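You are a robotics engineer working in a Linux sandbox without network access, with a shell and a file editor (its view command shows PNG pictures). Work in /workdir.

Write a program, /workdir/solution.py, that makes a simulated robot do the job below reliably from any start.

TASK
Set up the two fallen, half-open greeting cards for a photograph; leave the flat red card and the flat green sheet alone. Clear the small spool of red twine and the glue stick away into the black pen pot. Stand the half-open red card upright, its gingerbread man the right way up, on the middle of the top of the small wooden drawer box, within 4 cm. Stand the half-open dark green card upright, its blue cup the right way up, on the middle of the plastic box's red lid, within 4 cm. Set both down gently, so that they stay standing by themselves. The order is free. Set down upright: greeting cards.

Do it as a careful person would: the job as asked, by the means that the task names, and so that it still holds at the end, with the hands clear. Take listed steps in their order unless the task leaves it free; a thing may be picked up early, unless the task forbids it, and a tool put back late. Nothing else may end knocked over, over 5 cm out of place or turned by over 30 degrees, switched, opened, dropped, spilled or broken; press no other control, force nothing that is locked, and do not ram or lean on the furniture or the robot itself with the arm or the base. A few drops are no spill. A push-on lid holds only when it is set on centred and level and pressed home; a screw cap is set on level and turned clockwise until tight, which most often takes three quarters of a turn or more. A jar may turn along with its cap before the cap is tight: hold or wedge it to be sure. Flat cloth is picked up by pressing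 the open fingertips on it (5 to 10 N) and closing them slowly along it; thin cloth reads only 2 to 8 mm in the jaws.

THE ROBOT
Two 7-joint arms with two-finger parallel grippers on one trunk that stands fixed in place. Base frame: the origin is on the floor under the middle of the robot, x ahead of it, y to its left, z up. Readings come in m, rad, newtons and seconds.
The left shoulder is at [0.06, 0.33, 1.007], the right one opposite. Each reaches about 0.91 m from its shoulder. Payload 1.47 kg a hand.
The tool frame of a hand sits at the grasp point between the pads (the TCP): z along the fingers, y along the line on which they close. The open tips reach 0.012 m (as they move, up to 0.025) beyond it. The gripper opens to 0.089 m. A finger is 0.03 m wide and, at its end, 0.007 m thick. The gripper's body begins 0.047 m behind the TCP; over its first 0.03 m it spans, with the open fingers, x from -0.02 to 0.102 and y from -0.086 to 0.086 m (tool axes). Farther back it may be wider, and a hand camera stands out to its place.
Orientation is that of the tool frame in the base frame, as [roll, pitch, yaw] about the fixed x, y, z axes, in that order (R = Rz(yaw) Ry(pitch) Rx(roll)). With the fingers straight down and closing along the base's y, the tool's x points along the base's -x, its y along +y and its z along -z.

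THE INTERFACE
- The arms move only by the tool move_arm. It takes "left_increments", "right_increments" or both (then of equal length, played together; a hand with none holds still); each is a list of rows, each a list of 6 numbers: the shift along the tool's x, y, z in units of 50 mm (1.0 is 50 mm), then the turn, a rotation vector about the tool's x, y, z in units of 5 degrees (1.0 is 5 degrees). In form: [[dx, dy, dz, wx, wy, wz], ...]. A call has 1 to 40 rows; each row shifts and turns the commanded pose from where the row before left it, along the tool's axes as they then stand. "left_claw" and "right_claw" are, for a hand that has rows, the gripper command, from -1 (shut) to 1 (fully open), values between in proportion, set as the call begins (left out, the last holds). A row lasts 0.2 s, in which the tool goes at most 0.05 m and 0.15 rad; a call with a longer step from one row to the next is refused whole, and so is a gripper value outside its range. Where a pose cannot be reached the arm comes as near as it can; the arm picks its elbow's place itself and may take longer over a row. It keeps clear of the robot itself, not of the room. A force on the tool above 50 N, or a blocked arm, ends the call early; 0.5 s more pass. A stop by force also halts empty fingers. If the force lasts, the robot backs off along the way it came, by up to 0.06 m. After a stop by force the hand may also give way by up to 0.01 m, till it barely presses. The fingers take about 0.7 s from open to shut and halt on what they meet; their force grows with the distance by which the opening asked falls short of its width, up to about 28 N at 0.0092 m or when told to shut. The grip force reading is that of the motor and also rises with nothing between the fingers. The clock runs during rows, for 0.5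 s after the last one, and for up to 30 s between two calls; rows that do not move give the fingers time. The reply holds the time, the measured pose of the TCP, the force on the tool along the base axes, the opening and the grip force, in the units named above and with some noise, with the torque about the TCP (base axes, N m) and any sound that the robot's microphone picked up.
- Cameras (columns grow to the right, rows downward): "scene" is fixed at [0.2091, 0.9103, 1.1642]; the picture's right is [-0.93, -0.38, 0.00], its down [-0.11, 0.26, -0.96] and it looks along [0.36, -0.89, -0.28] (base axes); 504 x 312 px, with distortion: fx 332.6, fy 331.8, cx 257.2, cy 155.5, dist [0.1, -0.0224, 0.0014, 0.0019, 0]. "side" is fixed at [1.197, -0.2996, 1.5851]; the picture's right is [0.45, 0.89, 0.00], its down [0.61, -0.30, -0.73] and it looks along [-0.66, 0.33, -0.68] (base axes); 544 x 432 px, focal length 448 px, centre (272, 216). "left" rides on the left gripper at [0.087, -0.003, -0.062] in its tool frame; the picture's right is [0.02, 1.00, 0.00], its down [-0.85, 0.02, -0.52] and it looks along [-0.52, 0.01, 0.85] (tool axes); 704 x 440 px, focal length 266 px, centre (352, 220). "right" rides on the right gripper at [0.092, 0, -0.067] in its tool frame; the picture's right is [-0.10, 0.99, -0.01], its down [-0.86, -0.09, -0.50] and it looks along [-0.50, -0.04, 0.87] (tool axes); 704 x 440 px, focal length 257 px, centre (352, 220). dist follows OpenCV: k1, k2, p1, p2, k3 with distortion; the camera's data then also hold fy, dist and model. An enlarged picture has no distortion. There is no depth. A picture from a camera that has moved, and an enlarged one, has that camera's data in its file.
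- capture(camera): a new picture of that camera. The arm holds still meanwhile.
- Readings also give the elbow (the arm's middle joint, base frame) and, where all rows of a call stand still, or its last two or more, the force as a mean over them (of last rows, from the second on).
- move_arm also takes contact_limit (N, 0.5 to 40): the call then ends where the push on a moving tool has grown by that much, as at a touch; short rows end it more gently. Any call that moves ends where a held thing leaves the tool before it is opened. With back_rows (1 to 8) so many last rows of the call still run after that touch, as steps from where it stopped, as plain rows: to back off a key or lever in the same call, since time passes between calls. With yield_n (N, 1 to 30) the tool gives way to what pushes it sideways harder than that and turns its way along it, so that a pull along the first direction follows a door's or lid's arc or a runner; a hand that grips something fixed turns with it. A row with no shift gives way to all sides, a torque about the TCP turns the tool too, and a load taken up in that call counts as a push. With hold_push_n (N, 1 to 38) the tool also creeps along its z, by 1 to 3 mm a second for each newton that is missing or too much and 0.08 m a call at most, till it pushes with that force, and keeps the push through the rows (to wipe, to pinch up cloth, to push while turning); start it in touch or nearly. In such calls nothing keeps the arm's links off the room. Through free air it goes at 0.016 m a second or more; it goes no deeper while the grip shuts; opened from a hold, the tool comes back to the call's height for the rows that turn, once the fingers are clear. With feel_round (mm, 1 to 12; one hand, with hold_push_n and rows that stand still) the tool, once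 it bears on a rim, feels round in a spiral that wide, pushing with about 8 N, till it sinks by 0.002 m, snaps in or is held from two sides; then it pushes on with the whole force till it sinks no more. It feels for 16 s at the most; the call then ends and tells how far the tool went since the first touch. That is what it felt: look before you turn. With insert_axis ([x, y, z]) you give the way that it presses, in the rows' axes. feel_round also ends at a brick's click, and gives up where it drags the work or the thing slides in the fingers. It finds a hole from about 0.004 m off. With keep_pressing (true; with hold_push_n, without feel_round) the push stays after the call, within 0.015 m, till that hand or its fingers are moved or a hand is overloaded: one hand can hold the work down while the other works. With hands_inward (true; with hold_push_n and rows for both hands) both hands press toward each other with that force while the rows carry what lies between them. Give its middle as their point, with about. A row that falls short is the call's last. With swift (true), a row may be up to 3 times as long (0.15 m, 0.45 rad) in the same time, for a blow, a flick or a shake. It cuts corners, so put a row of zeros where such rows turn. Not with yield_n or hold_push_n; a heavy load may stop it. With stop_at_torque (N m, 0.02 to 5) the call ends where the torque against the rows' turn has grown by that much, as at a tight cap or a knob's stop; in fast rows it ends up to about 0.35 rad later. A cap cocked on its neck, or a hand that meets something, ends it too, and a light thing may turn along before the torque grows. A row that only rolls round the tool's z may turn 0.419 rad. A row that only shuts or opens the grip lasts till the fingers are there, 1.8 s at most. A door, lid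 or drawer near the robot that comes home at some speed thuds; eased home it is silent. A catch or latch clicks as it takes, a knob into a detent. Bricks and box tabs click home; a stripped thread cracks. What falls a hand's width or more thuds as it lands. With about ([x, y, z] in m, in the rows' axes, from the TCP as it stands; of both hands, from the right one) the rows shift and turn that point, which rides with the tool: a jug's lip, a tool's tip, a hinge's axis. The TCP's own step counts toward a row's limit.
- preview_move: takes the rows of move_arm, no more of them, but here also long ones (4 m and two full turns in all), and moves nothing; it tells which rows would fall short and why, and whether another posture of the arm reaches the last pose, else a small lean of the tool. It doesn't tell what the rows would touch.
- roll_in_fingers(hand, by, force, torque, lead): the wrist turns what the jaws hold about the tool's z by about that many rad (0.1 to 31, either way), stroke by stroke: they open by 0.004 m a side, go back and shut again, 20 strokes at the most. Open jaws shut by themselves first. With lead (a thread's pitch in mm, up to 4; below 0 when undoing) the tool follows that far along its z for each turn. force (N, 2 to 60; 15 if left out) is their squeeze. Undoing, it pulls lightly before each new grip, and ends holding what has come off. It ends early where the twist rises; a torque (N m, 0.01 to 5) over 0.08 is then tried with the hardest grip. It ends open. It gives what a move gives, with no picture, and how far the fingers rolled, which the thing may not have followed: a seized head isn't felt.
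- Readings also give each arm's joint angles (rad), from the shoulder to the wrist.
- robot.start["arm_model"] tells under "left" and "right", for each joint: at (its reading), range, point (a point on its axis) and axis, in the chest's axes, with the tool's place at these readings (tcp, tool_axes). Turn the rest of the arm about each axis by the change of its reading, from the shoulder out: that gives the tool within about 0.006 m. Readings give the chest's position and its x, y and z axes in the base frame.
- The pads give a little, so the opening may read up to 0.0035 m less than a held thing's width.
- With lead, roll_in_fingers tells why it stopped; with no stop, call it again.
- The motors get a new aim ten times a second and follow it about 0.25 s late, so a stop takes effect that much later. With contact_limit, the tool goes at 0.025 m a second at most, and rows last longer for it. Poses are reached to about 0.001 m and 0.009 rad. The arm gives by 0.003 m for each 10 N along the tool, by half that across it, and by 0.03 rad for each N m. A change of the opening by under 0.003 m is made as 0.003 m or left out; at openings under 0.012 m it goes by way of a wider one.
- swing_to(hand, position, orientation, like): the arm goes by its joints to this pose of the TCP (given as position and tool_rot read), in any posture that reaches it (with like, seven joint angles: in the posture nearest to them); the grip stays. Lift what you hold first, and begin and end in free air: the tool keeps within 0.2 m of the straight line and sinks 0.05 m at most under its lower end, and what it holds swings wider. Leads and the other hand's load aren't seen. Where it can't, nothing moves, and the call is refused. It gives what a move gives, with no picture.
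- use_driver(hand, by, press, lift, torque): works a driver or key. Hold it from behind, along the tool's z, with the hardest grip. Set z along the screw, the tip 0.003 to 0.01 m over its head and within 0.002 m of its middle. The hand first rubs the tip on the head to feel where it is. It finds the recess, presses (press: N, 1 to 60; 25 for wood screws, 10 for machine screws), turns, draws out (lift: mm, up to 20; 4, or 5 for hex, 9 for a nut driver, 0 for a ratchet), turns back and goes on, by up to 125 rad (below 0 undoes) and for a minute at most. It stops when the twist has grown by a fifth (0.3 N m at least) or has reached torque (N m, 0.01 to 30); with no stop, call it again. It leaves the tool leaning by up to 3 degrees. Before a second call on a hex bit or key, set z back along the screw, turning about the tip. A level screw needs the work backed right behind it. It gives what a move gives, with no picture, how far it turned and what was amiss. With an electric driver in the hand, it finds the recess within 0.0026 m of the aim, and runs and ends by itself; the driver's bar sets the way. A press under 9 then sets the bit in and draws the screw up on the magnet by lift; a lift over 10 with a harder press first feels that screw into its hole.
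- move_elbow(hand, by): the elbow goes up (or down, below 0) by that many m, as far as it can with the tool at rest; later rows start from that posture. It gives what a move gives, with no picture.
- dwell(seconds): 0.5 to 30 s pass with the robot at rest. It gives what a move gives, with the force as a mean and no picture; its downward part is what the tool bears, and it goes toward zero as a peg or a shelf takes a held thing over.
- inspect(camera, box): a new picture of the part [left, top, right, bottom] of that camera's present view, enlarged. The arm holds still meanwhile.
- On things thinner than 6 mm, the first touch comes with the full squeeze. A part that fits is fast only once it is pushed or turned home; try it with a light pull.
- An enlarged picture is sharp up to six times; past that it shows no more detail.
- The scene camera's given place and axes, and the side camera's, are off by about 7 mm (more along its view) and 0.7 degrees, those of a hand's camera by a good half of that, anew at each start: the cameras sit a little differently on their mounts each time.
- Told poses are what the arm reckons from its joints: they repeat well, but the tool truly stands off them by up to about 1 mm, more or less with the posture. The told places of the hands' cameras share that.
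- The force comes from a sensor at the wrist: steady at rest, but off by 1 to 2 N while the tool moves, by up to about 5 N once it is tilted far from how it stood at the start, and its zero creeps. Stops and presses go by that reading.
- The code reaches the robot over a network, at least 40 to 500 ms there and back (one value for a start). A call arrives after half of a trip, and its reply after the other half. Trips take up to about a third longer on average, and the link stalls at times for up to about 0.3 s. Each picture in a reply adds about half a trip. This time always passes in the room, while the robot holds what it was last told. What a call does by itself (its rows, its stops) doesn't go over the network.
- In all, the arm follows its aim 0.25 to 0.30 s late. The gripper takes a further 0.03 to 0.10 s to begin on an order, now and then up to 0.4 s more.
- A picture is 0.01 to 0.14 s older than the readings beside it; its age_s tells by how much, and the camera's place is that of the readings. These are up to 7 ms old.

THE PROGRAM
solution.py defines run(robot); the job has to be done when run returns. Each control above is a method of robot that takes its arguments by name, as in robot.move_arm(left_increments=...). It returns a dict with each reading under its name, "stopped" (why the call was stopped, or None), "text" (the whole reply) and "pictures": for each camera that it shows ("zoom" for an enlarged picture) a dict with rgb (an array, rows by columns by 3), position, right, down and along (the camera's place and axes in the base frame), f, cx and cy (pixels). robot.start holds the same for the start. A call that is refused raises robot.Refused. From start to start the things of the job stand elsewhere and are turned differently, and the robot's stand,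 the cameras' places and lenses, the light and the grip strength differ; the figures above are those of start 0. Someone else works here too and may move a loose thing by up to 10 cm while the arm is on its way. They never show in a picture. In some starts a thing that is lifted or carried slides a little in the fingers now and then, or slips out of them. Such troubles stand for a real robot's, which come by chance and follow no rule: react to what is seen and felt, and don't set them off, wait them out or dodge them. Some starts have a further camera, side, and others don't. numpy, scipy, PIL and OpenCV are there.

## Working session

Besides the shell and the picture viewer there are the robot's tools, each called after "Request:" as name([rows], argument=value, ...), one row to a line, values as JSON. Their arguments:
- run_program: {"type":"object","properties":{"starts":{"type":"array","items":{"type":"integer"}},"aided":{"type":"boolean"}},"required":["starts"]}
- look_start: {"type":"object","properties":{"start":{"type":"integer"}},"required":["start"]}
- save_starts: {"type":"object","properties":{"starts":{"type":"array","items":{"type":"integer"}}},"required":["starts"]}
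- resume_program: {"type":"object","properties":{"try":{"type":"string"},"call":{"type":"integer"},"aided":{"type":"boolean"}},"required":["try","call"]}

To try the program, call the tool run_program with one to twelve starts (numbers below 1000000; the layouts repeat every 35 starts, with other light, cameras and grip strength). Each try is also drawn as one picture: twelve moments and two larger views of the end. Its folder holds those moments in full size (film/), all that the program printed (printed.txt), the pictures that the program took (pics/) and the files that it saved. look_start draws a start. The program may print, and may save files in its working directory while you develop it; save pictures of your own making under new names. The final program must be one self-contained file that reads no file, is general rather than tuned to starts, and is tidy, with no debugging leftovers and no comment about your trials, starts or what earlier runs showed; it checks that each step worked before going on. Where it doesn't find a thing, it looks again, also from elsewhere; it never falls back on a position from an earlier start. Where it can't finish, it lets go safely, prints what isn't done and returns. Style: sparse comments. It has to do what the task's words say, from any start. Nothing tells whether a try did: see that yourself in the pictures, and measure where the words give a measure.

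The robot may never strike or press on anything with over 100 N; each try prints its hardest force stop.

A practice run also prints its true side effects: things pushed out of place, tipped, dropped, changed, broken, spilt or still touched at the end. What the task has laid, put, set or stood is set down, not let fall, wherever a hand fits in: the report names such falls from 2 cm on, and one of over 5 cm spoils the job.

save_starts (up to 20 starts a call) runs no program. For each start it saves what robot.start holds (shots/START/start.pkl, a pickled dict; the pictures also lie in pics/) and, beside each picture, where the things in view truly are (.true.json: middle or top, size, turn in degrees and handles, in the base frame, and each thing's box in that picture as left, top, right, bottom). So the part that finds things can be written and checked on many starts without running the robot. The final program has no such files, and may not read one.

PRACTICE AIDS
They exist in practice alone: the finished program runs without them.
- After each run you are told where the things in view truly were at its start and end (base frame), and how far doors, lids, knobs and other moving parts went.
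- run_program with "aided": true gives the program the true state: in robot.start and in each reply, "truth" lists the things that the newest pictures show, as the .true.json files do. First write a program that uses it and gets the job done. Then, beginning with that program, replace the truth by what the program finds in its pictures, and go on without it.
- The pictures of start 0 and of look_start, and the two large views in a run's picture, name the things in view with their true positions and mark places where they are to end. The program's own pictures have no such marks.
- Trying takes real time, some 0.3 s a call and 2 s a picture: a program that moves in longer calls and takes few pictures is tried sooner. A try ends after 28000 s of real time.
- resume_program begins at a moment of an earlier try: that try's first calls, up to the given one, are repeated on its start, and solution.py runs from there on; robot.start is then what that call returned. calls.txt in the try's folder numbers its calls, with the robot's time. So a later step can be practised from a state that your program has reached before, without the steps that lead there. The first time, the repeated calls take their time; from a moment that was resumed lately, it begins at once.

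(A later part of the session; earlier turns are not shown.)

```bash
cd /workdir; wc -l src/*.py; cat src/a_head.py src/b_arm.py src/c_view.py
```

```text
   82 src/a_head.py
  130 src/b_arm.py
   90 src/c_view.py
  167 src/d_shape.py
  203 src/e_find.py
  197 src/f_move.py
  190 src/g_plan.py
 1059 total
"""Clear the glue stick and the spool into the pen pot, then stand both greeting cards up."""
from collections import namedtuple
from functools import cached_property

import cv2
import numpy as np
from scipy.optimize import least_squares
from scipy.spatial.transform import Rotation

X, Y, Z = np.eye(3)
HANDS = ("left", "right")


class Trouble(Exception):
    """A step that did not work and may be tried again."""


# ---------------------------------------------------------------- geometry

def unit(v):
    v = np.asarray(v, float)
    return v / np.maximum(np.linalg.norm(v, axis=-1, keepdims=True), 1e-12)


def turn(vector):
    return Rotation.from_rotvec(vector).as_matrix()


def turn_of(R):
    return Rotation.from_matrix(R).as_rotvec()


def axes(z, x):
    """The rotation with this z axis and an x axis as near as possible to x."""
    z = unit(z)
    x = unit(x - z * (z @ x))
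    return np.column_stack([x, np.cross(z, x), z])


def pose(p=(0, 0, 0), R=np.eye(3)):
    T = np.eye(4)
    T[:3, :3], T[:3, 3] = R, p
    return T


def shifted(T, d):
    T = np.array(T)
    T[..., :3, 3] += d
    return T


def place(T, points):
    return points @ np.swapaxes(T[..., :3, :3], -1, -2) + T[..., None, :3, 3]


def heading(angle):
    return np.stack([np.cos(angle), np.sin(angle), np.zeros_like(angle)], -1)


def gap(A, B):
    return np.linalg.norm(A[:3, 3] - B[:3, 3]), np.linalg.norm(turn_of(A[:3, :3].T @ B[:3, :3]))


def glide(A, B, count, about=np.zeros(3)):
    """count poses from A (left out) to B, on which the tool point `about` goes straight."""
    A, B = np.broadcast_arrays(A, B)
    lead = A.shape[:-2]
    A, B = A.reshape(-1, 4, 4), B.reshape(-1, 4, 4)
    t = (np.arange(count) + 1.0)[:, None] / count
    w = turn_of(np.swapaxes(A[:, :3, :3], 1, 2) @ B[:, :3, :3])
    R = A[:, None, :3, :3] @ turn((w[:, None] * t).reshape(-1, 3)).reshape(len(A), count, 3, 3)
    a, b = place(A, about[None]), place(B, about[None])
    out = np.tile(np.eye(4), (len(A), count, 1, 1))
    out[..., :3, :3], out[..., :3, 3] = R, a + (b - a) * t - R @ about
    return out.reshape(*lead, count, 4, 4)


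def solid_distance(points, T, half, rounded):
    """From points to a box, or to a cylinder along its z; below 0 inside."""
    d = np.abs((points - T[:3, 3]) @ T[:3, :3])
    d = np.stack([np.hypot(d[..., 0], d[..., 1]), d[..., 2]], -1) - half[1:] if rounded else d - half
    return np.linalg.norm(np.maximum(d, 0), axis=-1) + np.minimum(d.max(-1), 0)
# ---------------------------------------------------------------- the arms

FULL_OPEN = 0.0888
STRAIGHT_ELBOW = 0.55
FINGERS = 32  # the first balls of the hand's shape


def linkage(width):
    return np.arcsin((width / 2 - 0.009) / 0.055)


def tip_reach(width):
    return 0.055 * np.cos(linkage(width)) - 0.0297


def hand_balls(width, camera):
    """The hand's shape in the tool frame, as rows of x, y, z, radius."""
    h, tip, knuckle = width / 2, tip_reach(width), linkage(width) + 0.46
    side = [(x, h + 0.0035, tip - z, 0.0035) for x in (-0.0115, 0, 0.0115) for z in (0.0035, 0.018, 0.034)]
    side += [(x, h + 0.008, tip - z, 0.004) for x in (-0.004, 0.004) for z in (0.009, 0.03)]
    side += [(x, h + 0.011, tip - 0.046, 0.008) for x in (-0.007, 0.007)] + [(0, h + 0.026, tip - 0.061, 0.008)]
    back = [(0, 0.035 + 0.05 * np.sin(knuckle), 0.05 * np.cos(knuckle) - 0.091, 0.008),
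            (0.014, 0.042, -0.058, 0.011), (-0.014, 0.042, -0.058, 0.011), (0, 0.026, -0.074, 0.027),
            (0, 0.018, -0.1, 0.034), (0, 0.008, -0.135, 0.04)]
    mirror = np.array([1, -1, 1, 1])
    body = [(0, 0, -0.175, 0.041), (0, 0, -0.22, 0.045), (0, 0, -0.25, 0.045), (-0.04, 0, -0.104, 0.03),
            (*(camera + (0.011, 0, -0.017)), 0.025), (0.068, 0, -0.112, 0.012)]
    return np.vstack([side, side * mirror, back, back * mirror, body])


class Arm:
    """Kinematics and shape of one arm; everything works on stacks of postures."""

    def __init__(self, hand, start):
        model, A = start["arm_model"][hand], np.array(start["chest axes"], float)
        chest = np.array(start["chest position"], float)
        self.at = np.array(model["at"], float)
        self.low, self.high = np.array(model["range"], float).T
        self.low[3] = STRAIGHT_ELBOW
        self.point, self.axis = np.array(model["point"]) @ A + chest, unit(np.array(model["axis"]) @ A)
        self.tool = pose(np.array(model["tcp"]) @ A + chest, turn(turn_of((np.array(model["tool_axes"]) @ A).T)))
        self.cross = np.array([np.cross(np.eye(3), a) for a in self.axis])
        self.shoulder = self.point[0]
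        self.mount = np.linalg.inv(tool_pose(start, hand)) @ camera_pose(start["pictures"][hand])

    def forward(self, q):
        d = q - self.at
        sin, cos = np.sin(d)[..., None, None], 1 - np.cos(d)[..., None, None]
        R, t = np.broadcast_to(np.eye(3), (*d.shape[:-1], 3, 3)), 0
        points, spins = np.empty((2, *d.shape, 3))
        for j, K in enumerate(self.cross):
            points[..., j, :], spins[..., j, :] = R @ self.point[j] + t, R @ self.axis[j]
            R = R @ (np.eye(3) + sin[..., j, :, :] * K + cos[..., j, :, :] * (K @ K))
            t = points[..., j, :] - R @ self.point[j]
        T = np.zeros((*d.shape[:-1], 4, 4))
        T[..., :3, :3], T[..., :3, 3], T[..., 3, 3] = R, t, 1
        return T @ self.tool, points, spins

    def solve(self, goal, q, rounds):
        """Least joint motion toward the goal, as the robot's own control does it."""
        for k in range(rounds + 1):
            T, points, spins = self.forward(q)
            error = np.hstack([goal[..., :3, 3] - T[:, :3, 3],
                               0.3 * turn_of(goal[..., :3, :3] @ T[:, :3, :3].transpose(0, 2, 1))])
            if k < rounds:
                J = np.concatenate([np.cross(spins, T[:, None, :3, 3] - points), 0.3 * spins], 2)
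                dq = (J @ np.linalg.solve(J.transpose(0, 2, 1) @ J + 1e-4 * np.eye(6), error[..., None]))[..., 0]
                q = np.clip(q + dq / np.maximum(1, np.abs(dq).max(1) / 0.4)[:, None], self.low, self.high)
        return q, np.linalg.norm(error, axis=1)

    def strain(self, q):
        room = np.minimum(q - self.low, self.high - q)
        room[..., 3] *= 2
        return (np.maximum(0, 0.6 - room) ** 2).sum(-1) * 6 + 0.3 * q[..., 2] ** 2 + np.minimum(q[..., 1] + 0.5, 0) ** 2

    def postures(self, goals, keep=4):
        """A few different good postures for each goal: the goals' numbers and the postures."""
        seeds = np.array([(-a, 0.2, a, 1.6, b, 1.3, c) for a in (-0.7, 0, 0.7) for b in (-1.3, 0, 1.3)
                          for c in (-2, 0, 2)])
        out = goals[:, :3, 3] - 0.2 * goals[:, :3, 2] - self.shoulder
        q = np.tile(seeds, (len(goals), 1, 1))
        q[..., 0] += (self.axis[0, 2] * np.arctan2(out[:, 1], out[:, 0]))[:, None]
        q, error = self.solve(np.repeat(goals, len(seeds), 0), q.reshape(-1, 7), 22)
        inside = np.minimum(q - self.low, self.high - q).min(1) > 0.03
        cost = np.where((error < 1e-3) & inside, self.strain(q), np.inf).reshape(len(goals), -1)
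        index, found = [], []
        for i, (qs, costs) in enumerate(zip(q.reshape(len(goals), -1, 7), cost)):
            taken = []
            for k in np.argsort(costs):
                if costs[k] < 4 and len(taken) < keep and all(np.abs(qs[k] - t).max() > 0.45 for t in taken):
                    taken.append(qs[k])
            index += [i] * len(taken)
            found += taken
        return np.array(index, int), np.array(found).reshape(-1, 7)

    def follow(self, q, paths):
        """The postures along each tool path, and the worst strain (infinite where it can't be followed)."""
        track, cost = np.zeros((*paths.shape[:2], 7)), np.zeros(len(q))
        q = np.array(q, float)
        for k in range(paths.shape[1]):
            live = np.isfinite(cost)
            if not live.any():
                break
            new, error = self.solve(paths[live, k], q[live], 3)
            bad = (error > 0.002) | (np.minimum(new - self.low, self.high - new).min(1) < 0.02)
            cost[live] = np.where(bad, np.inf, np.maximum(cost[live], self.strain(new)))
            q[live] = new
            track[:, k] = q
        return track, cost

    def balls(self, q, width):
        """Centres and radii: the hand first, then the forearm, then the upper arm."""
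        T, points, _ = self.forward(q)
        hand = hand_balls(width, self.mount[:3, 3])
        shoulder, elbow, wrist = (points[..., j, None, :] for j in (0, 3, 4))
        t = np.linspace(0, 1, 5)[:, None]
        centres = np.concatenate([place(T, hand[:, :3]), wrist + (elbow - wrist) * t,
                                  elbow + (shoulder - elbow) * t[1:]], -2)
        return centres, np.r_[hand[:, 3], 0.055, 0.06, 0.065, 0.07, 0.075, [0.07] * 4]


def tool_pose(state, hand):
    return pose(state[hand + "_position"], Rotation.from_euler("xyz", state[hand + "_tool_rot"]).as_matrix())


def camera_pose(picture):
    R = np.column_stack([picture["right"], picture["down"], picture["along"]])
    return pose(picture["position"], turn(turn_of(R)))




# ---------------------------------------------------------------- pictures

def ramp(x, low, high):
    return np.clip((x - low) / (high - low), 0, 1)


def blur(image, sigma):
    return cv2.GaussianBlur(image, (0, 0), sigma)


class View:
    """One picture of a hand's camera, with the hand's own fingers masked out."""

    def __init__(self, picture, hand, tool, width):
        self.hand, self.rgb, self.f = hand, np.asarray(picture["rgb"], np.uint8), picture["f"]
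        self.middle = np.array([picture["cx"], picture["cy"]]) - 0.5
        self.T = self.told = camera_pose(picture)
        self.free = np.ones(self.rgb.shape[:2], np.uint8)
        balls = hand_balls(width, np.zeros(3))
        pad, link, root = np.arange(13), np.r_[13, 14, 15, 32, 33, 34], np.r_[15, 32, 35]
        other = lambda part: part + np.where(part < FINGERS, 16, 6)
        corners = np.array([(x, y, z) for x in (-1, 1) for y in (-1, 1) for z in (-1, 1)])
        palm = corners * (0.03, 0.055, 0.02) + (0, 0, -0.065)
        for part in (pad, link, root, other(pad), other(link), other(root)):
            self.cover(self.free, place(tool, (balls[part, None, :3] + corners * (balls[part, None, 3:] + 0.002))
                                        .reshape(-1, 3)), 0)
        self.cover(self.free, place(tool, palm), 0)

    @cached_property
    def smooth(self):
        return blur(self.rgb, 0.7)

    @cached_property
    def colours(self):
        r, g, b = np.log(self.smooth.astype(np.float32) + 6).transpose(2, 0, 1)
        light, plain = np.exp((r + g + b) / 3), ramp(np.abs(r - g), 0.35, 0.2)
        maps = dict(red=ramp(r - g, 0.38, 0.6), green=ramp(g - r, 0.1, 0.3), dark=ramp(light, 80, 55) * plain,
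                    grey=ramp(np.abs(r - b), 0.3, 0.12) * ramp(light, 45, 65) * plain,
                    wood=ramp(r - b, 0.15, 0.3) * ramp(r - g, 0.5, 0.35) * ramp(r - g, -0.1, 0))
        return {name: np.uint8(255 * m) for name, m in maps.items()}

    @property
    def eye(self):
        return self.T[:3, 3]

    def project(self, points):
        c = (points - self.eye) @ self.T[:3, :3]
        return np.clip(c[..., :2] * (self.f / np.maximum(c[..., 2:], 1e-4)) + self.middle, -2e4, 2e4)

    def rays(self, pixels):
        return unit(np.concatenate([(pixels - self.middle) / self.f, np.ones_like(pixels[..., :1])], -1))

    def cover(self, mask, points, value):
        cv2.fillConvexPoly(mask, cv2.convexHull(np.round(self.project(points)).astype(np.int32)), value)

    def sample(self, image, points):
        pixels = self.project(points).astype(np.float32)
        flat = np.resize(pixels, (pixels.size // 2 // 256 + 1, 256, 2))
        values = cv2.remap(image, flat, None, cv2.INTER_LINEAR)
        return values.reshape(-1, *image.shape[2:])[:pixels.size // 2].reshape(*points.shape[:-1], *image.shape[2:])

    def flat(self, image, grid, z):
        """The image as it would lie on the level plane at height z; rows go along x, columns along y."""
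        corner, step, shape = grid
        plane = np.column_stack([step * Y, step * X, np.r_[corner, z] - self.eye])
        H = np.array([[self.f, 0, self.middle[0]], [0, self.f, self.middle[1]], [0, 0, 1]]) @ self.T[:3, :3].T @ plane
        out = cv2.warpPerspective(image, H, shape[::-1], flags=cv2.INTER_LINEAR | cv2.WARP_INVERSE_MAP)
        out[np.add.outer(H[2, 1] * np.arange(shape[0]), H[2, 0] * np.arange(shape[1])) + H[2, 2] < 0.01] = 0
        return out


def grid_over(low, high, step):
    return np.array(low, float), step, tuple(int(n) for n in np.ceil(np.subtract(high, low) / step))


def desk_height(views, area):
    """The height at which the pictures, laid flat, agree best."""
    grid = grid_over(*area, 0.008)
    layers = []
    for view in views:
        grey = np.log(view.rgb.mean(2, dtype=np.float32) + 8)
        layers.append(np.tanh(10 * (blur(grey, 2) - blur(grey, 6))) * view.free)
    heights = np.arange(0.6, 0.92, 0.005)
    agreement = []
    for z in heights:
        flats = np.array([view.flat(layer, grid, z) for view, layer in zip(views, layers)])
        agreement.append((flats.sum(0) ** 2).sum() / (flats ** 2).sum())
    return heights[np.argmax(agreement)]
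```

```bash
cd /workdir; cat src/d_shape.py src/e_find.py
```

```text
# ---------------------------------------------------------------- the things' shapes

LEAF, CARD_HEIGHT, HALF_OPEN = 0.105, 0.148, np.radians(16)
SPOOL_RADIUS, SPOOL_HEIGHT, STICK_RADIUS, STICK_HEIGHT = 0.016, 0.032, 0.0123, 0.097
POT_RADIUS, POT_BORE, POT_HEIGHT, POT_FLOOR = 0.0404, 0.037, 0.098, 0.004
LID_TOP, LID_FLOOR, BOX_TOP = 0.068, 0.064, 0.128


def edges(points, along, first, second, crease):
    """Rows of edge samples: point, direction, the two faces' normals, and whether it shows between them."""
    points = np.asarray(points, float)
    parts = [np.broadcast_to(v, points.shape) for v in (points, along, first, second)]
    return np.column_stack([*parts, np.full(len(points), crease)])


def line(a, b, first, second, crease, step=0.008):
    count = max(2, round(np.linalg.norm(b - a) / step))
    return edges(a + (b - a) * (np.arange(count)[:, None] + 0.5) / count, unit(b - a), first, second, crease)


def ring(core, radius, z):
    """Points and outward normals round a rectangle of half sides `core`, grown by `radius`."""
    points, normals = [], []
    corners = np.array([(1, 1, 0), (-1, 1, 0), (-1, -1, 0), (1, -1, 0)]) * (*core, 0)
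    for k, corner in enumerate(corners):
        arc = heading((k + (np.arange(6) + 0.5) / 6) * np.pi / 2)[:6 * (radius > 0)]
        side = corners[(k + 1) % 4] - corner
        count = round(np.linalg.norm(side) / 0.01)
        points += [corner] * len(arc) + [corner + side * (j + 0.5) / count for j in range(count)]
        normals += [*arc] + [heading((k + 1) * np.pi / 2)] * count
    return np.array(points) + radius * np.array(normals) + z * Z, np.array(normals)


def loft(core, profile):
    """The level edges of a convex body with this profile of (radius, height, crease), from the bottom up."""
    steps = np.diff(np.array(profile)[:, :2], axis=0)
    faces = [(0, -1), *unit(steps[:, ::-1] * (1, -1)), (0, 1)]
    out = []
    for (radius, z, crease), below, above in zip(profile, faces, faces[1:]):
        p, n = ring(core, radius, z)
        out.append(edges(p, np.cross(Z, n), below[0] * n + below[1] * Z, above[0] * n + above[1] * Z, crease))
    return np.vstack(out)


def barrel(radius, low, high):
    """The upright outline of a cylinder."""
    angles = np.arange(24) * np.pi / 12
    return np.vstack([line(radius * heading(a) + low * Z, radius * heading(a) + high * Z,
                           heading(a - np.pi / 24), heading(a + np.pi / 24), 0, 0.004) for a in angles])


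def band(inner, outer, low, high):
    inside = loft((0, 0), [(inner, low, 0), (inner, high, 0)])
    inside[:, [6, 7, 9, 10]] *= -1
    return np.vstack([inside, loft((0, 0), [(outer, low, 0), (outer, high, 0)])])


def patch(origin, a, b, counts):
    return np.array([origin + a * (i + 0.5) / counts[0] + b * (j + 0.5) / counts[1]
                     for i in range(counts[0]) for j in range(counts[1])])


def circle(radius, z):
    return ring((0, 0), radius, z)[0][::2]


def coat(colour, points, weight=1.0, facing=(0, 0, 0)):
    """Points that show a colour (a weight below 0: that don't), seen from where they face or from anywhere."""
    return colour, points, weight, np.broadcast_to(facing, points.shape)


class Shape:
    """rests: how it can lie still; turns: its symmetry about z (0: round); tint: its colour against others."""

    def __init__(self, outline, hull, skin, rests=(np.eye(3),), turns=1, tint=None):
        self.outline, self.hull, self.skin, self.rests, self.turns, self.tint = outline, hull, skin, rests, turns, tint
        low, high = hull.min(0), hull.max(0)
        self.centre, self.half = (low + high) / 2, (high - low) / 2
        self.solids, self.body = [(pose(self.centre), self.half, turns == 0)], hull


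def leaf(side):
    """Direction from the fold and outward normal of the front (-1) or back (1) leaf. The card's z is its up."""
    along = heading(side * HALF_OPEN)
    return along, side * np.cross(Z, along)


def card_shape(colour, tint):
    top, outline, skin, solids = CARD_HEIGHT * Z, [], [], []
    for side in (-1, 1):
        along, normal = leaf(side)
        end = LEAF * along
        outline += [line(0 * Z, end, normal, -Z, 1), line(top, top + end, normal, Z, 1), line(end, end + top, normal, X, 1)]
        skin.append(patch(0 * Z, end, top, (5, 6)))
        solids.append((pose((end + top) / 2, axes(Z, along)), np.array([LEAF, 0.001, CARD_HEIGHT]) / 2, False))
    outline.append(line(0 * Z, top, leaf(-1)[1], leaf(1)[1], 0))
    hull = np.array([p + z for p in (0 * Z, LEAF * leaf(-1)[0], LEAF * leaf(1)[0]) for z in (0 * Z, top)])
    lying = np.array([leaf(-1)[0], -Z, -leaf(-1)[1]])
    shape = Shape(np.vstack(outline), hull, [coat(colour, np.vstack(skin))], (lying, np.eye(3), turn(np.pi / 2 * Y)), 1, tint)
    shape.solids, shape.body = solids, np.vstack([hull, shape.outline[::3, :3], *skin])
    return shape


def round_shape(radius, height, outline, skin, **more):
    shape = Shape(np.vstack(outline), np.vstack([ring((0, 0), radius, z)[0] for z in (0, height)]), skin, turns=0, **more)
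    shape.body = np.vstack([circle(radius, z) for z in np.linspace(0, height, round(height / 0.016) + 1)])
    return shape


def make_shapes():
    redder, greener, darker = np.array([0.7, -0.7, 0]), np.array([-0.7, 0.7, 0]), np.full(3, -0.58)
    either = np.eye(3), turn(np.pi / 2 * Y)
    core = 0.055, 0.019
    lid = Shape(loft(core, [(0.0296, 0.051, 0), (0.0296, 0.065, 0), (0.028, 0.0675, 0)]),
                np.vstack([ring(core, 0.03, z)[0] for z in (0, LID_TOP)]),
                [coat("red", patch(np.array([-0.075, -0.04, LID_FLOOR]), 0.15 * X, 0.08 * Y, (7, 4)))], turns=2, tint=redder)
    a, b = core = 0.1417, 0.0672
    corners = [np.array([x, y, 0]) for x in (-a, a) for y in (-b, b)]
    box = Shape(np.vstack([loft(core, [(0, 0, 0), (0, BOX_TOP, 1)])]
                          + [line(c, c + BOX_TOP * Z, np.sign(c) * X, np.sign(c) * Y, 0) for c in corners]),
                np.array([c + z * Z for c in corners for z in (0, BOX_TOP)]),
                [coat("wood", patch(corners[0] + BOX_TOP * Z, 2 * a * X, 2 * b * Y, (8, 4)))], turns=2)
    box.solids.append((pose(0.055 * Z), np.array([0.105, b + 0.022, 0.045]), False))  # the knobs
    pot = round_shape(POT_RADIUS, POT_HEIGHT, [band(POT_BORE, POT_RADIUS, 0.0915, POT_HEIGHT),
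                                               loft((0, 0), [(0.0398, 0, 0), (0.0398, 0.009, 0)])],
                      [coat("dark", circle(0.03, POT_FLOOR)), coat("dark", circle(0.055, POT_FLOOR), -0.5)], tint=darker)
    r, h = SPOOL_RADIUS, SPOOL_HEIGHT
    twine = np.vstack([circle(0.013, z) for z in (0.009, 0.016)])
    ends = np.vstack([circle(0.008, z)[::2] for z in (0, h)])
    spool = round_shape(r, h, [loft((0, 0), [(r, 0, 1), (r, h, 1)]), barrel(0.014, 0.006, 0.016)],
                        [coat("red", twine, 1.5, unit(twine * (1, 1, 0))), coat("wood", ends, 0.8, unit((ends - h / 2) * Z)),
                         coat("red", circle(0.03, h / 2), -1)], rests=either)
    r, h = STICK_RADIUS, STICK_HEIGHT
    stick = round_shape(r, h, [loft((0, 0), [(r, 0, 0), (r, 0.059, 1), (r, 0.0943, 0), (0.011, 0.0963, 0)]),
                               barrel(r, 0.015, 0.09)],
                        [coat("grey", np.vstack([circle(0.004, z) for z in (0.05, 0.07, 0.088)])),
                         coat("grey", np.vstack([circle(0.028, z) for z in (0.07, 0.088)]), -0.7)], rests=either)
    return {"lid": lid, "green card": card_shape("green", greener), "red card": card_shape("red", redder),
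            "drawer box": box, "pen pot": pot, "glue stick": stick, "spool": spool}


SHAPES = make_shapes()


class Thing:
    def __init__(self, name, T):
        self.name, self.shape, self.T, self.score = name, SHAPES[name], np.array(T), 0.0

    @property
    def hull(self):
        return place(self.T, self.shape.hull)

    @property
    def centre(self):
        return place(self.T, self.shape.centre[None])[0]

    def nudge(self, step):
        R, centre = turn(step[3:]), self.centre
        self.T = pose(centre + step[:3] - R @ centre, R) @ self.T

    def step_to(self, other):
        return np.r_[other.centre - self.centre, turn_of(other.T[:3, :3] @ self.T[:3, :3].T)]

    def distance(self, points):
        return np.min([solid_distance(points, self.T @ T, half, rounded) for T, half, rounded in self.shape.solids], 0)


# ---------------------------------------------------------------- finding things

def open_pixels(view, thing, others):
    """Where the picture is neither hand nor another thing that hides this one or has its colour."""
    mask = view.free.copy()
    for other in others:
        nearer = thing.T.any() and np.linalg.norm(other.centre - view.eye) < np.linalg.norm(thing.centre - view.eye)
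        if other.name != "pen pot" and (nearer or other.shape.skin[0][0] == thing.shape.skin[0][0]):
            view.cover(mask, other.hull, 0)
    return mask


def scan(thing, view, mask, reach):
    """Edge strength across the thing's expected outline: points, outward directions, offsets and strengths."""
    rows = thing.shape.outline
    eye = (view.eye - thing.T[:3, 3]) @ thing.T[:3, :3]
    sight = unit(eye - rows[:, :3])
    first, second = (sight * rows[:, 6:9]).sum(1), (sight * rows[:, 9:12]).sum(1)
    rim, out = first * second < 0, np.cross(rows[:, 3:6], sight)
    shown = (rim | (np.minimum(first, second) > 0.1) & (rows[:, 12] > 0)) & (np.linalg.norm(out, axis=1) > 0.25)
    rows, rim, out = rows[shown], rim[shown], unit(out[shown])
    out *= np.sign((out * (rows[:, 6:9] + rows[:, 9:12])).sum(1))[:, None]
    points, out = place(thing.T, rows[:, :3]), out @ thing.T[:3, :3].T
    pixel = np.abs((points - view.eye) @ view.T[:3, 2]) / view.f
    offsets = np.maximum(reach / 7, 0.7 * pixel)[:, None] * np.arange(-8, 9)
    probes = points[:, None] + offsets[..., None] * out[:, None]
    seen = view.sample(mask, probes[:, 4:13:4]).all(1)
    if not seen.any():
        return None
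    inside = view.sample(view.free, probes[seen]) > 0
    rgb = view.sample(view.smooth, probes[seen]).astype(np.float32)
    drop = (rgb[:, :-2] - rgb[:, 2:]) / (rgb.mean(1, keepdims=True) + 15)
    strength = np.linalg.norm(drop, axis=2)
    if thing.shape.tint is not None:
        strength = np.where(rim[seen, None], np.maximum(drop @ thing.shape.tint, 0), 0.5 * strength)
    return points[seen], out[seen], offsets[seen, 1:-1], strength * inside[:, :-2] * inside[:, 2:], pixel[seen]


def measure(thing, view, mask, reach):
    """How far the pictured edges lie from the expected ones: points, directions, misses and weights."""
    scanned = scan(thing, view, mask, reach)
    if scanned is None:
        return np.zeros((0, 3)), np.zeros((0, 3)), np.zeros(0), np.zeros(0)
    points, out, offsets, strength, pixel = scanned
    before, middle, after = strength[:, :-2], strength[:, 1:-1], strength[:, 2:]
    clear = np.where((middle >= before) & (middle >= after), middle / (middle + 0.1), 0)
    clear = clear * np.exp(-0.5 * (offsets[:, 1:-1] / np.maximum(0.7 * reach, 1.5 * pixel[:, None])) ** 2)
    i, k = np.arange(len(points)), clear.argmax(1)
    a, b, c = before[i, k], middle[i, k], after[i, k]
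    miss = offsets[i, k + 1] + (offsets[:, 1] - offsets[:, 0]) * np.clip((a - c) / (2 * (a - 2 * b + c) - 1e-6), -0.5, 0.5)
    return points, out, miss, clear[i, k] ** 2 / (0.001 ** 2 + pixel ** 2)


def resting(thing, floor):
    """The step (shift and turn) that would bring the thing to rest on a level floor."""
    ups = [thing.T[:3, :3] @ (rest[2] * flip) for rest in thing.shape.rests for flip in ((1, 1, 1), (1, -1, -1))]
    if thing.shape.turns == 0:
        axis = thing.T[:3, 2]
        ups = [axis, -axis] + [unit(Z - axis * axis[2] + 1e-9)] * (len(thing.shape.rests) > 1)
    return np.r_[0, 0, floor - thing.hull[:, 2].min(), np.cross(max(ups, key=lambda v: v[2]), Z)]


WIDE, NARROW = (0.016, 0.011, 0.007, 0.004, 0.003), (0.007, 0.005, 0.003, 0.002)


def fit(thing, views, others, play, floor=None, frame=np.eye(3), reaches=WIDE):
    """A copy of the thing with its outline drawn onto the pictured edges.

    play: how far it may well shift and turn, in the axes of `frame`, from where it is or from rest on `floor`.
    """
    new, masks = Thing(thing.name, thing.T), [open_pixels(view, thing, others) for view in views]
    both = np.kron(np.eye(2), frame)
    prior = both @ np.diag(np.array(play) ** -2.0) @ both.T
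    for reach in reaches:
        points, out, miss, weight = map(np.concatenate, zip(*(measure(new, v, m, reach) for v, m in zip(views, masks))))
        J, step = np.hstack([out, np.cross(points - new.centre, out)]), np.zeros(6)
        aim = new.step_to(thing) if floor is None else resting(new, floor)
        for _ in range(4):
            w = 0.1 * weight / (1 + ((miss - J @ step) / (0.25 * reach)) ** 2)
            step = np.linalg.solve((J.T * w) @ J + prior, (J.T * w) @ miss + prior @ aim)
        new.nudge(step)
    new.score = rate(new, views, masks)
    return new


def rate(thing, views, masks):
    """0 to 1: how well outline and colours agree with the pictures."""
    support, count, tones = 0.0, 8.0, np.zeros((len(thing.shape.skin), 2))
    for view, mask in zip(views, masks):
        scanned = scan(thing, view, mask, 0.005)
        if scanned is not None:
            strength = scanned[3]
            on, around = strength[:, 6:9].max(1), np.median(strength, axis=1)
            support += np.maximum(0, (on - around) / (on + around + 0.04)).sum()
            count += len(on)
        for k, (colour, points, _, facing) in enumerate(thing.shape.skin):
            points = place(thing.T, points)
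            towards = (unit(view.eye - points) * (facing @ thing.T[:3, :3].T)).sum(1)
            seen = view.sample(mask, points) * np.where(facing.any(1), towards > 0.35, 1.0)
            tones[k] += seen @ view.sample(view.colours[colour], points) / 255, seen.sum()
    shares = (tones[:, 0] + 0.4) / (tones[:, 1] + 1)
    thing.parts = support / count, shares
    tone = [ramp(s, 0.1, 0.6) if coat[2] > 0 else 1 + 0.5 * coat[2] * s for s, coat in zip(shares, thing.shape.skin)]
    return support / count * np.prod(tone)


class Layers:
    """Colours and edges of several pictures, laid flat at any height and averaged."""

    STEP = 0.005

    def __init__(self, views, masks, area):
        self.views, self.masks, self.cache = views, masks, {}
        self.grid = grid_over(*area, self.STEP)

    def get(self, kind, z):
        key = kind, round(z / 0.003)
        if key not in self.cache:
            total, count = 0, 0.7
            for view, mask in zip(self.views, self.masks):
                seen = cv2.erode(view.flat(mask, self.grid, z), np.ones((3, 3))).astype(np.float32)
                if seen.any():
                    layer = self.edges(view, z) if kind == "edge" else view.flat(view.colours[kind], self.grid, z) / 255
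                    total, count = total + layer * seen, count + seen
            self.cache[key] = np.broadcast_to(total / count, self.grid[2])
        return self.cache[key]

    def edges(self, view, z):
        """Complex: the size tells how clear an edge is, the angle is twice that of its normal."""
        corner, step, (rows, columns) = self.grid
        flat = np.log(view.flat(view.smooth, (corner - step / 4, step / 2, (2 * rows, 2 * columns)), z) + np.float32(15))
        gx, gy = cv2.Sobel(flat, -1, 0, 1, scale=0.25), cv2.Sobel(flat, -1, 1, 0, scale=0.25)
        ones = np.ones((1, 3))
        twice = np.dstack([cv2.transform(gx * gx - gy * gy, ones), cv2.transform(2 * gx * gy, ones)])
        twice /= cv2.transform(gx * gx + gy * gy, ones)[..., None] + 0.01
        return blur(cv2.resize(twice, (columns, rows), interpolation=cv2.INTER_AREA), 0.7) @ np.array([1, 1j], np.complex64)


def guesses(name, views, others, area, floor, rests, count):
    """The best places and turns of a thing at rest, by trying them all."""
    shape, margin = SHAPES[name], 34
    masks = [open_pixels(view, Thing(name, np.zeros((4, 4))), others) for view in views]
    layers = Layers(views, masks, (np.subtract(area[0], margin * Layers.STEP), np.add(area[1], margin * Layers.STEP)))
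    rows, columns = np.array(layers.grid[2]) - 2 * margin
    found = []
    for rest in (shape.rests[k] for k in rests if k < len(shape.rests)):
        T = pose(-rest @ shape.centre, rest)
        T[2, 3] += floor - place(T, shape.hull)[:, 2].min()
        probes = []
        for colour, points, weight, _ in shape.skin:
            probes += [(layers.get(colour, round(p[2] / 0.006) * 0.006), p, 0, weight / len(points)) for p in place(T, points)]
        points, along = place(T, shape.outline[:, :3]), shape.outline[:, 3:6] @ rest.T
        level = np.abs(along[:, 2]) < 0.01
        level &= points[:, 2] > points[level, 2].max() - 0.003
        probes += [(layers.get("edge", points[level, 2].mean()), p, np.arctan2(t[1], t[0]), -1.5 / level.sum())
                   for p, t in zip(points[level], along[level])]
        best, best_yaw = np.full((rows, columns), -9, np.float32), np.zeros((rows, columns))
        span = 2 * np.pi / max(1, shape.turns) if shape.turns or rest[2, 2] < 0.5 else 0.01
        for yaw in np.arange(0, span, min(0.3, 0.008 / shape.half.max())):
            score, R = np.zeros((rows, columns), np.float32), turn(yaw * Z)[:2, :2] / Layers.STEP
            for layer, p, angle, weight in probes:
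                i, j = np.round(R @ p[:2]).astype(int) + margin
                part = layer[i:i + rows, j:j + columns]
                score += weight * ((part * np.exp(-2j * (angle + yaw))).real if np.iscomplexobj(part) else part)
            best_yaw[score > best] = yaw
            best = np.maximum(best, score)
        for i, j in zip(*np.nonzero((best >= cv2.dilate(best, np.ones((5, 5)))) & (best > 0.1))):
            found.append((best[i, j], (*(area[0] + Layers.STEP * np.array([i, j])), 0), best_yaw[i, j], T))
    found.sort(key=lambda item: -item[0])
    return [Thing(name, pose(p, turn(yaw * Z)) @ T) for _, p, yaw, T in found[:count]]


def calibrate(things, views, offsets, reaches=(0.014, 0.01, 0.007, 0.005, 0.004, 0.003, 0.003)):
    """Fit the things and the small offset of each hand's camera on its bracket together."""
    size = 6 * (len(things) + len(HANDS))
    for reach in reaches:
        blocks, prior, aim = [], np.zeros((size // 6, 6)), np.zeros((size // 6, 6))
        for k, thing in enumerate(things):
            aim[k, 3:] = resting(thing, 0)[3:]
            prior[k] = [0.03 ** -2] * 3 + [(0.1 if "card" in thing.name else 0.002) ** -2] * 2 + [0.3 ** -2]
            others = [other for other in things if other is not thing]
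            for view in views:
                points, out, miss, weight = measure(thing, view, open_pixels(view, thing, others), reach)
                J, R = np.zeros((len(points), size // 6, 6)), view.T[:3, :3]
                J[:, k] = np.hstack([out, np.cross(points - thing.centre, out)])
                J[:, len(things) + HANDS.index(view.hand)] = -np.hstack([out @ R, np.cross(points - view.eye, out) @ R])
                blocks.append((J.reshape(-1, size), miss, weight / (3 + 1e-6 * weight.sum() / 2)))
        for k, hand in enumerate(HANDS, len(things)):
            prior[k], aim[k] = np.repeat([0.004, 0.007], 3) ** -2, -np.r_[offsets[hand][:3, 3], turn_of(offsets[hand][:3, :3])]
        J, miss, weight = map(np.concatenate, zip(*blocks))
        step = np.zeros(size)
        for _ in range(4):
            w = weight / (1 + ((miss - J @ step) / (0.25 * reach)) ** 2)
            step = np.linalg.solve((J.T * w) @ J + np.diag(prior.ravel()), (J.T * w) @ miss + (prior * aim).ravel())
        steps = step.reshape(-1, 6)
        for thing, part in zip(things, steps):
            thing.nudge(part)
        for hand, part in zip(HANDS, steps[len(things):]):
            offsets[hand] = offsets[hand] @ pose(part[:3], turn(part[3:]))
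        for view in views:
            view.T = view.told @ offsets[view.hand]
```

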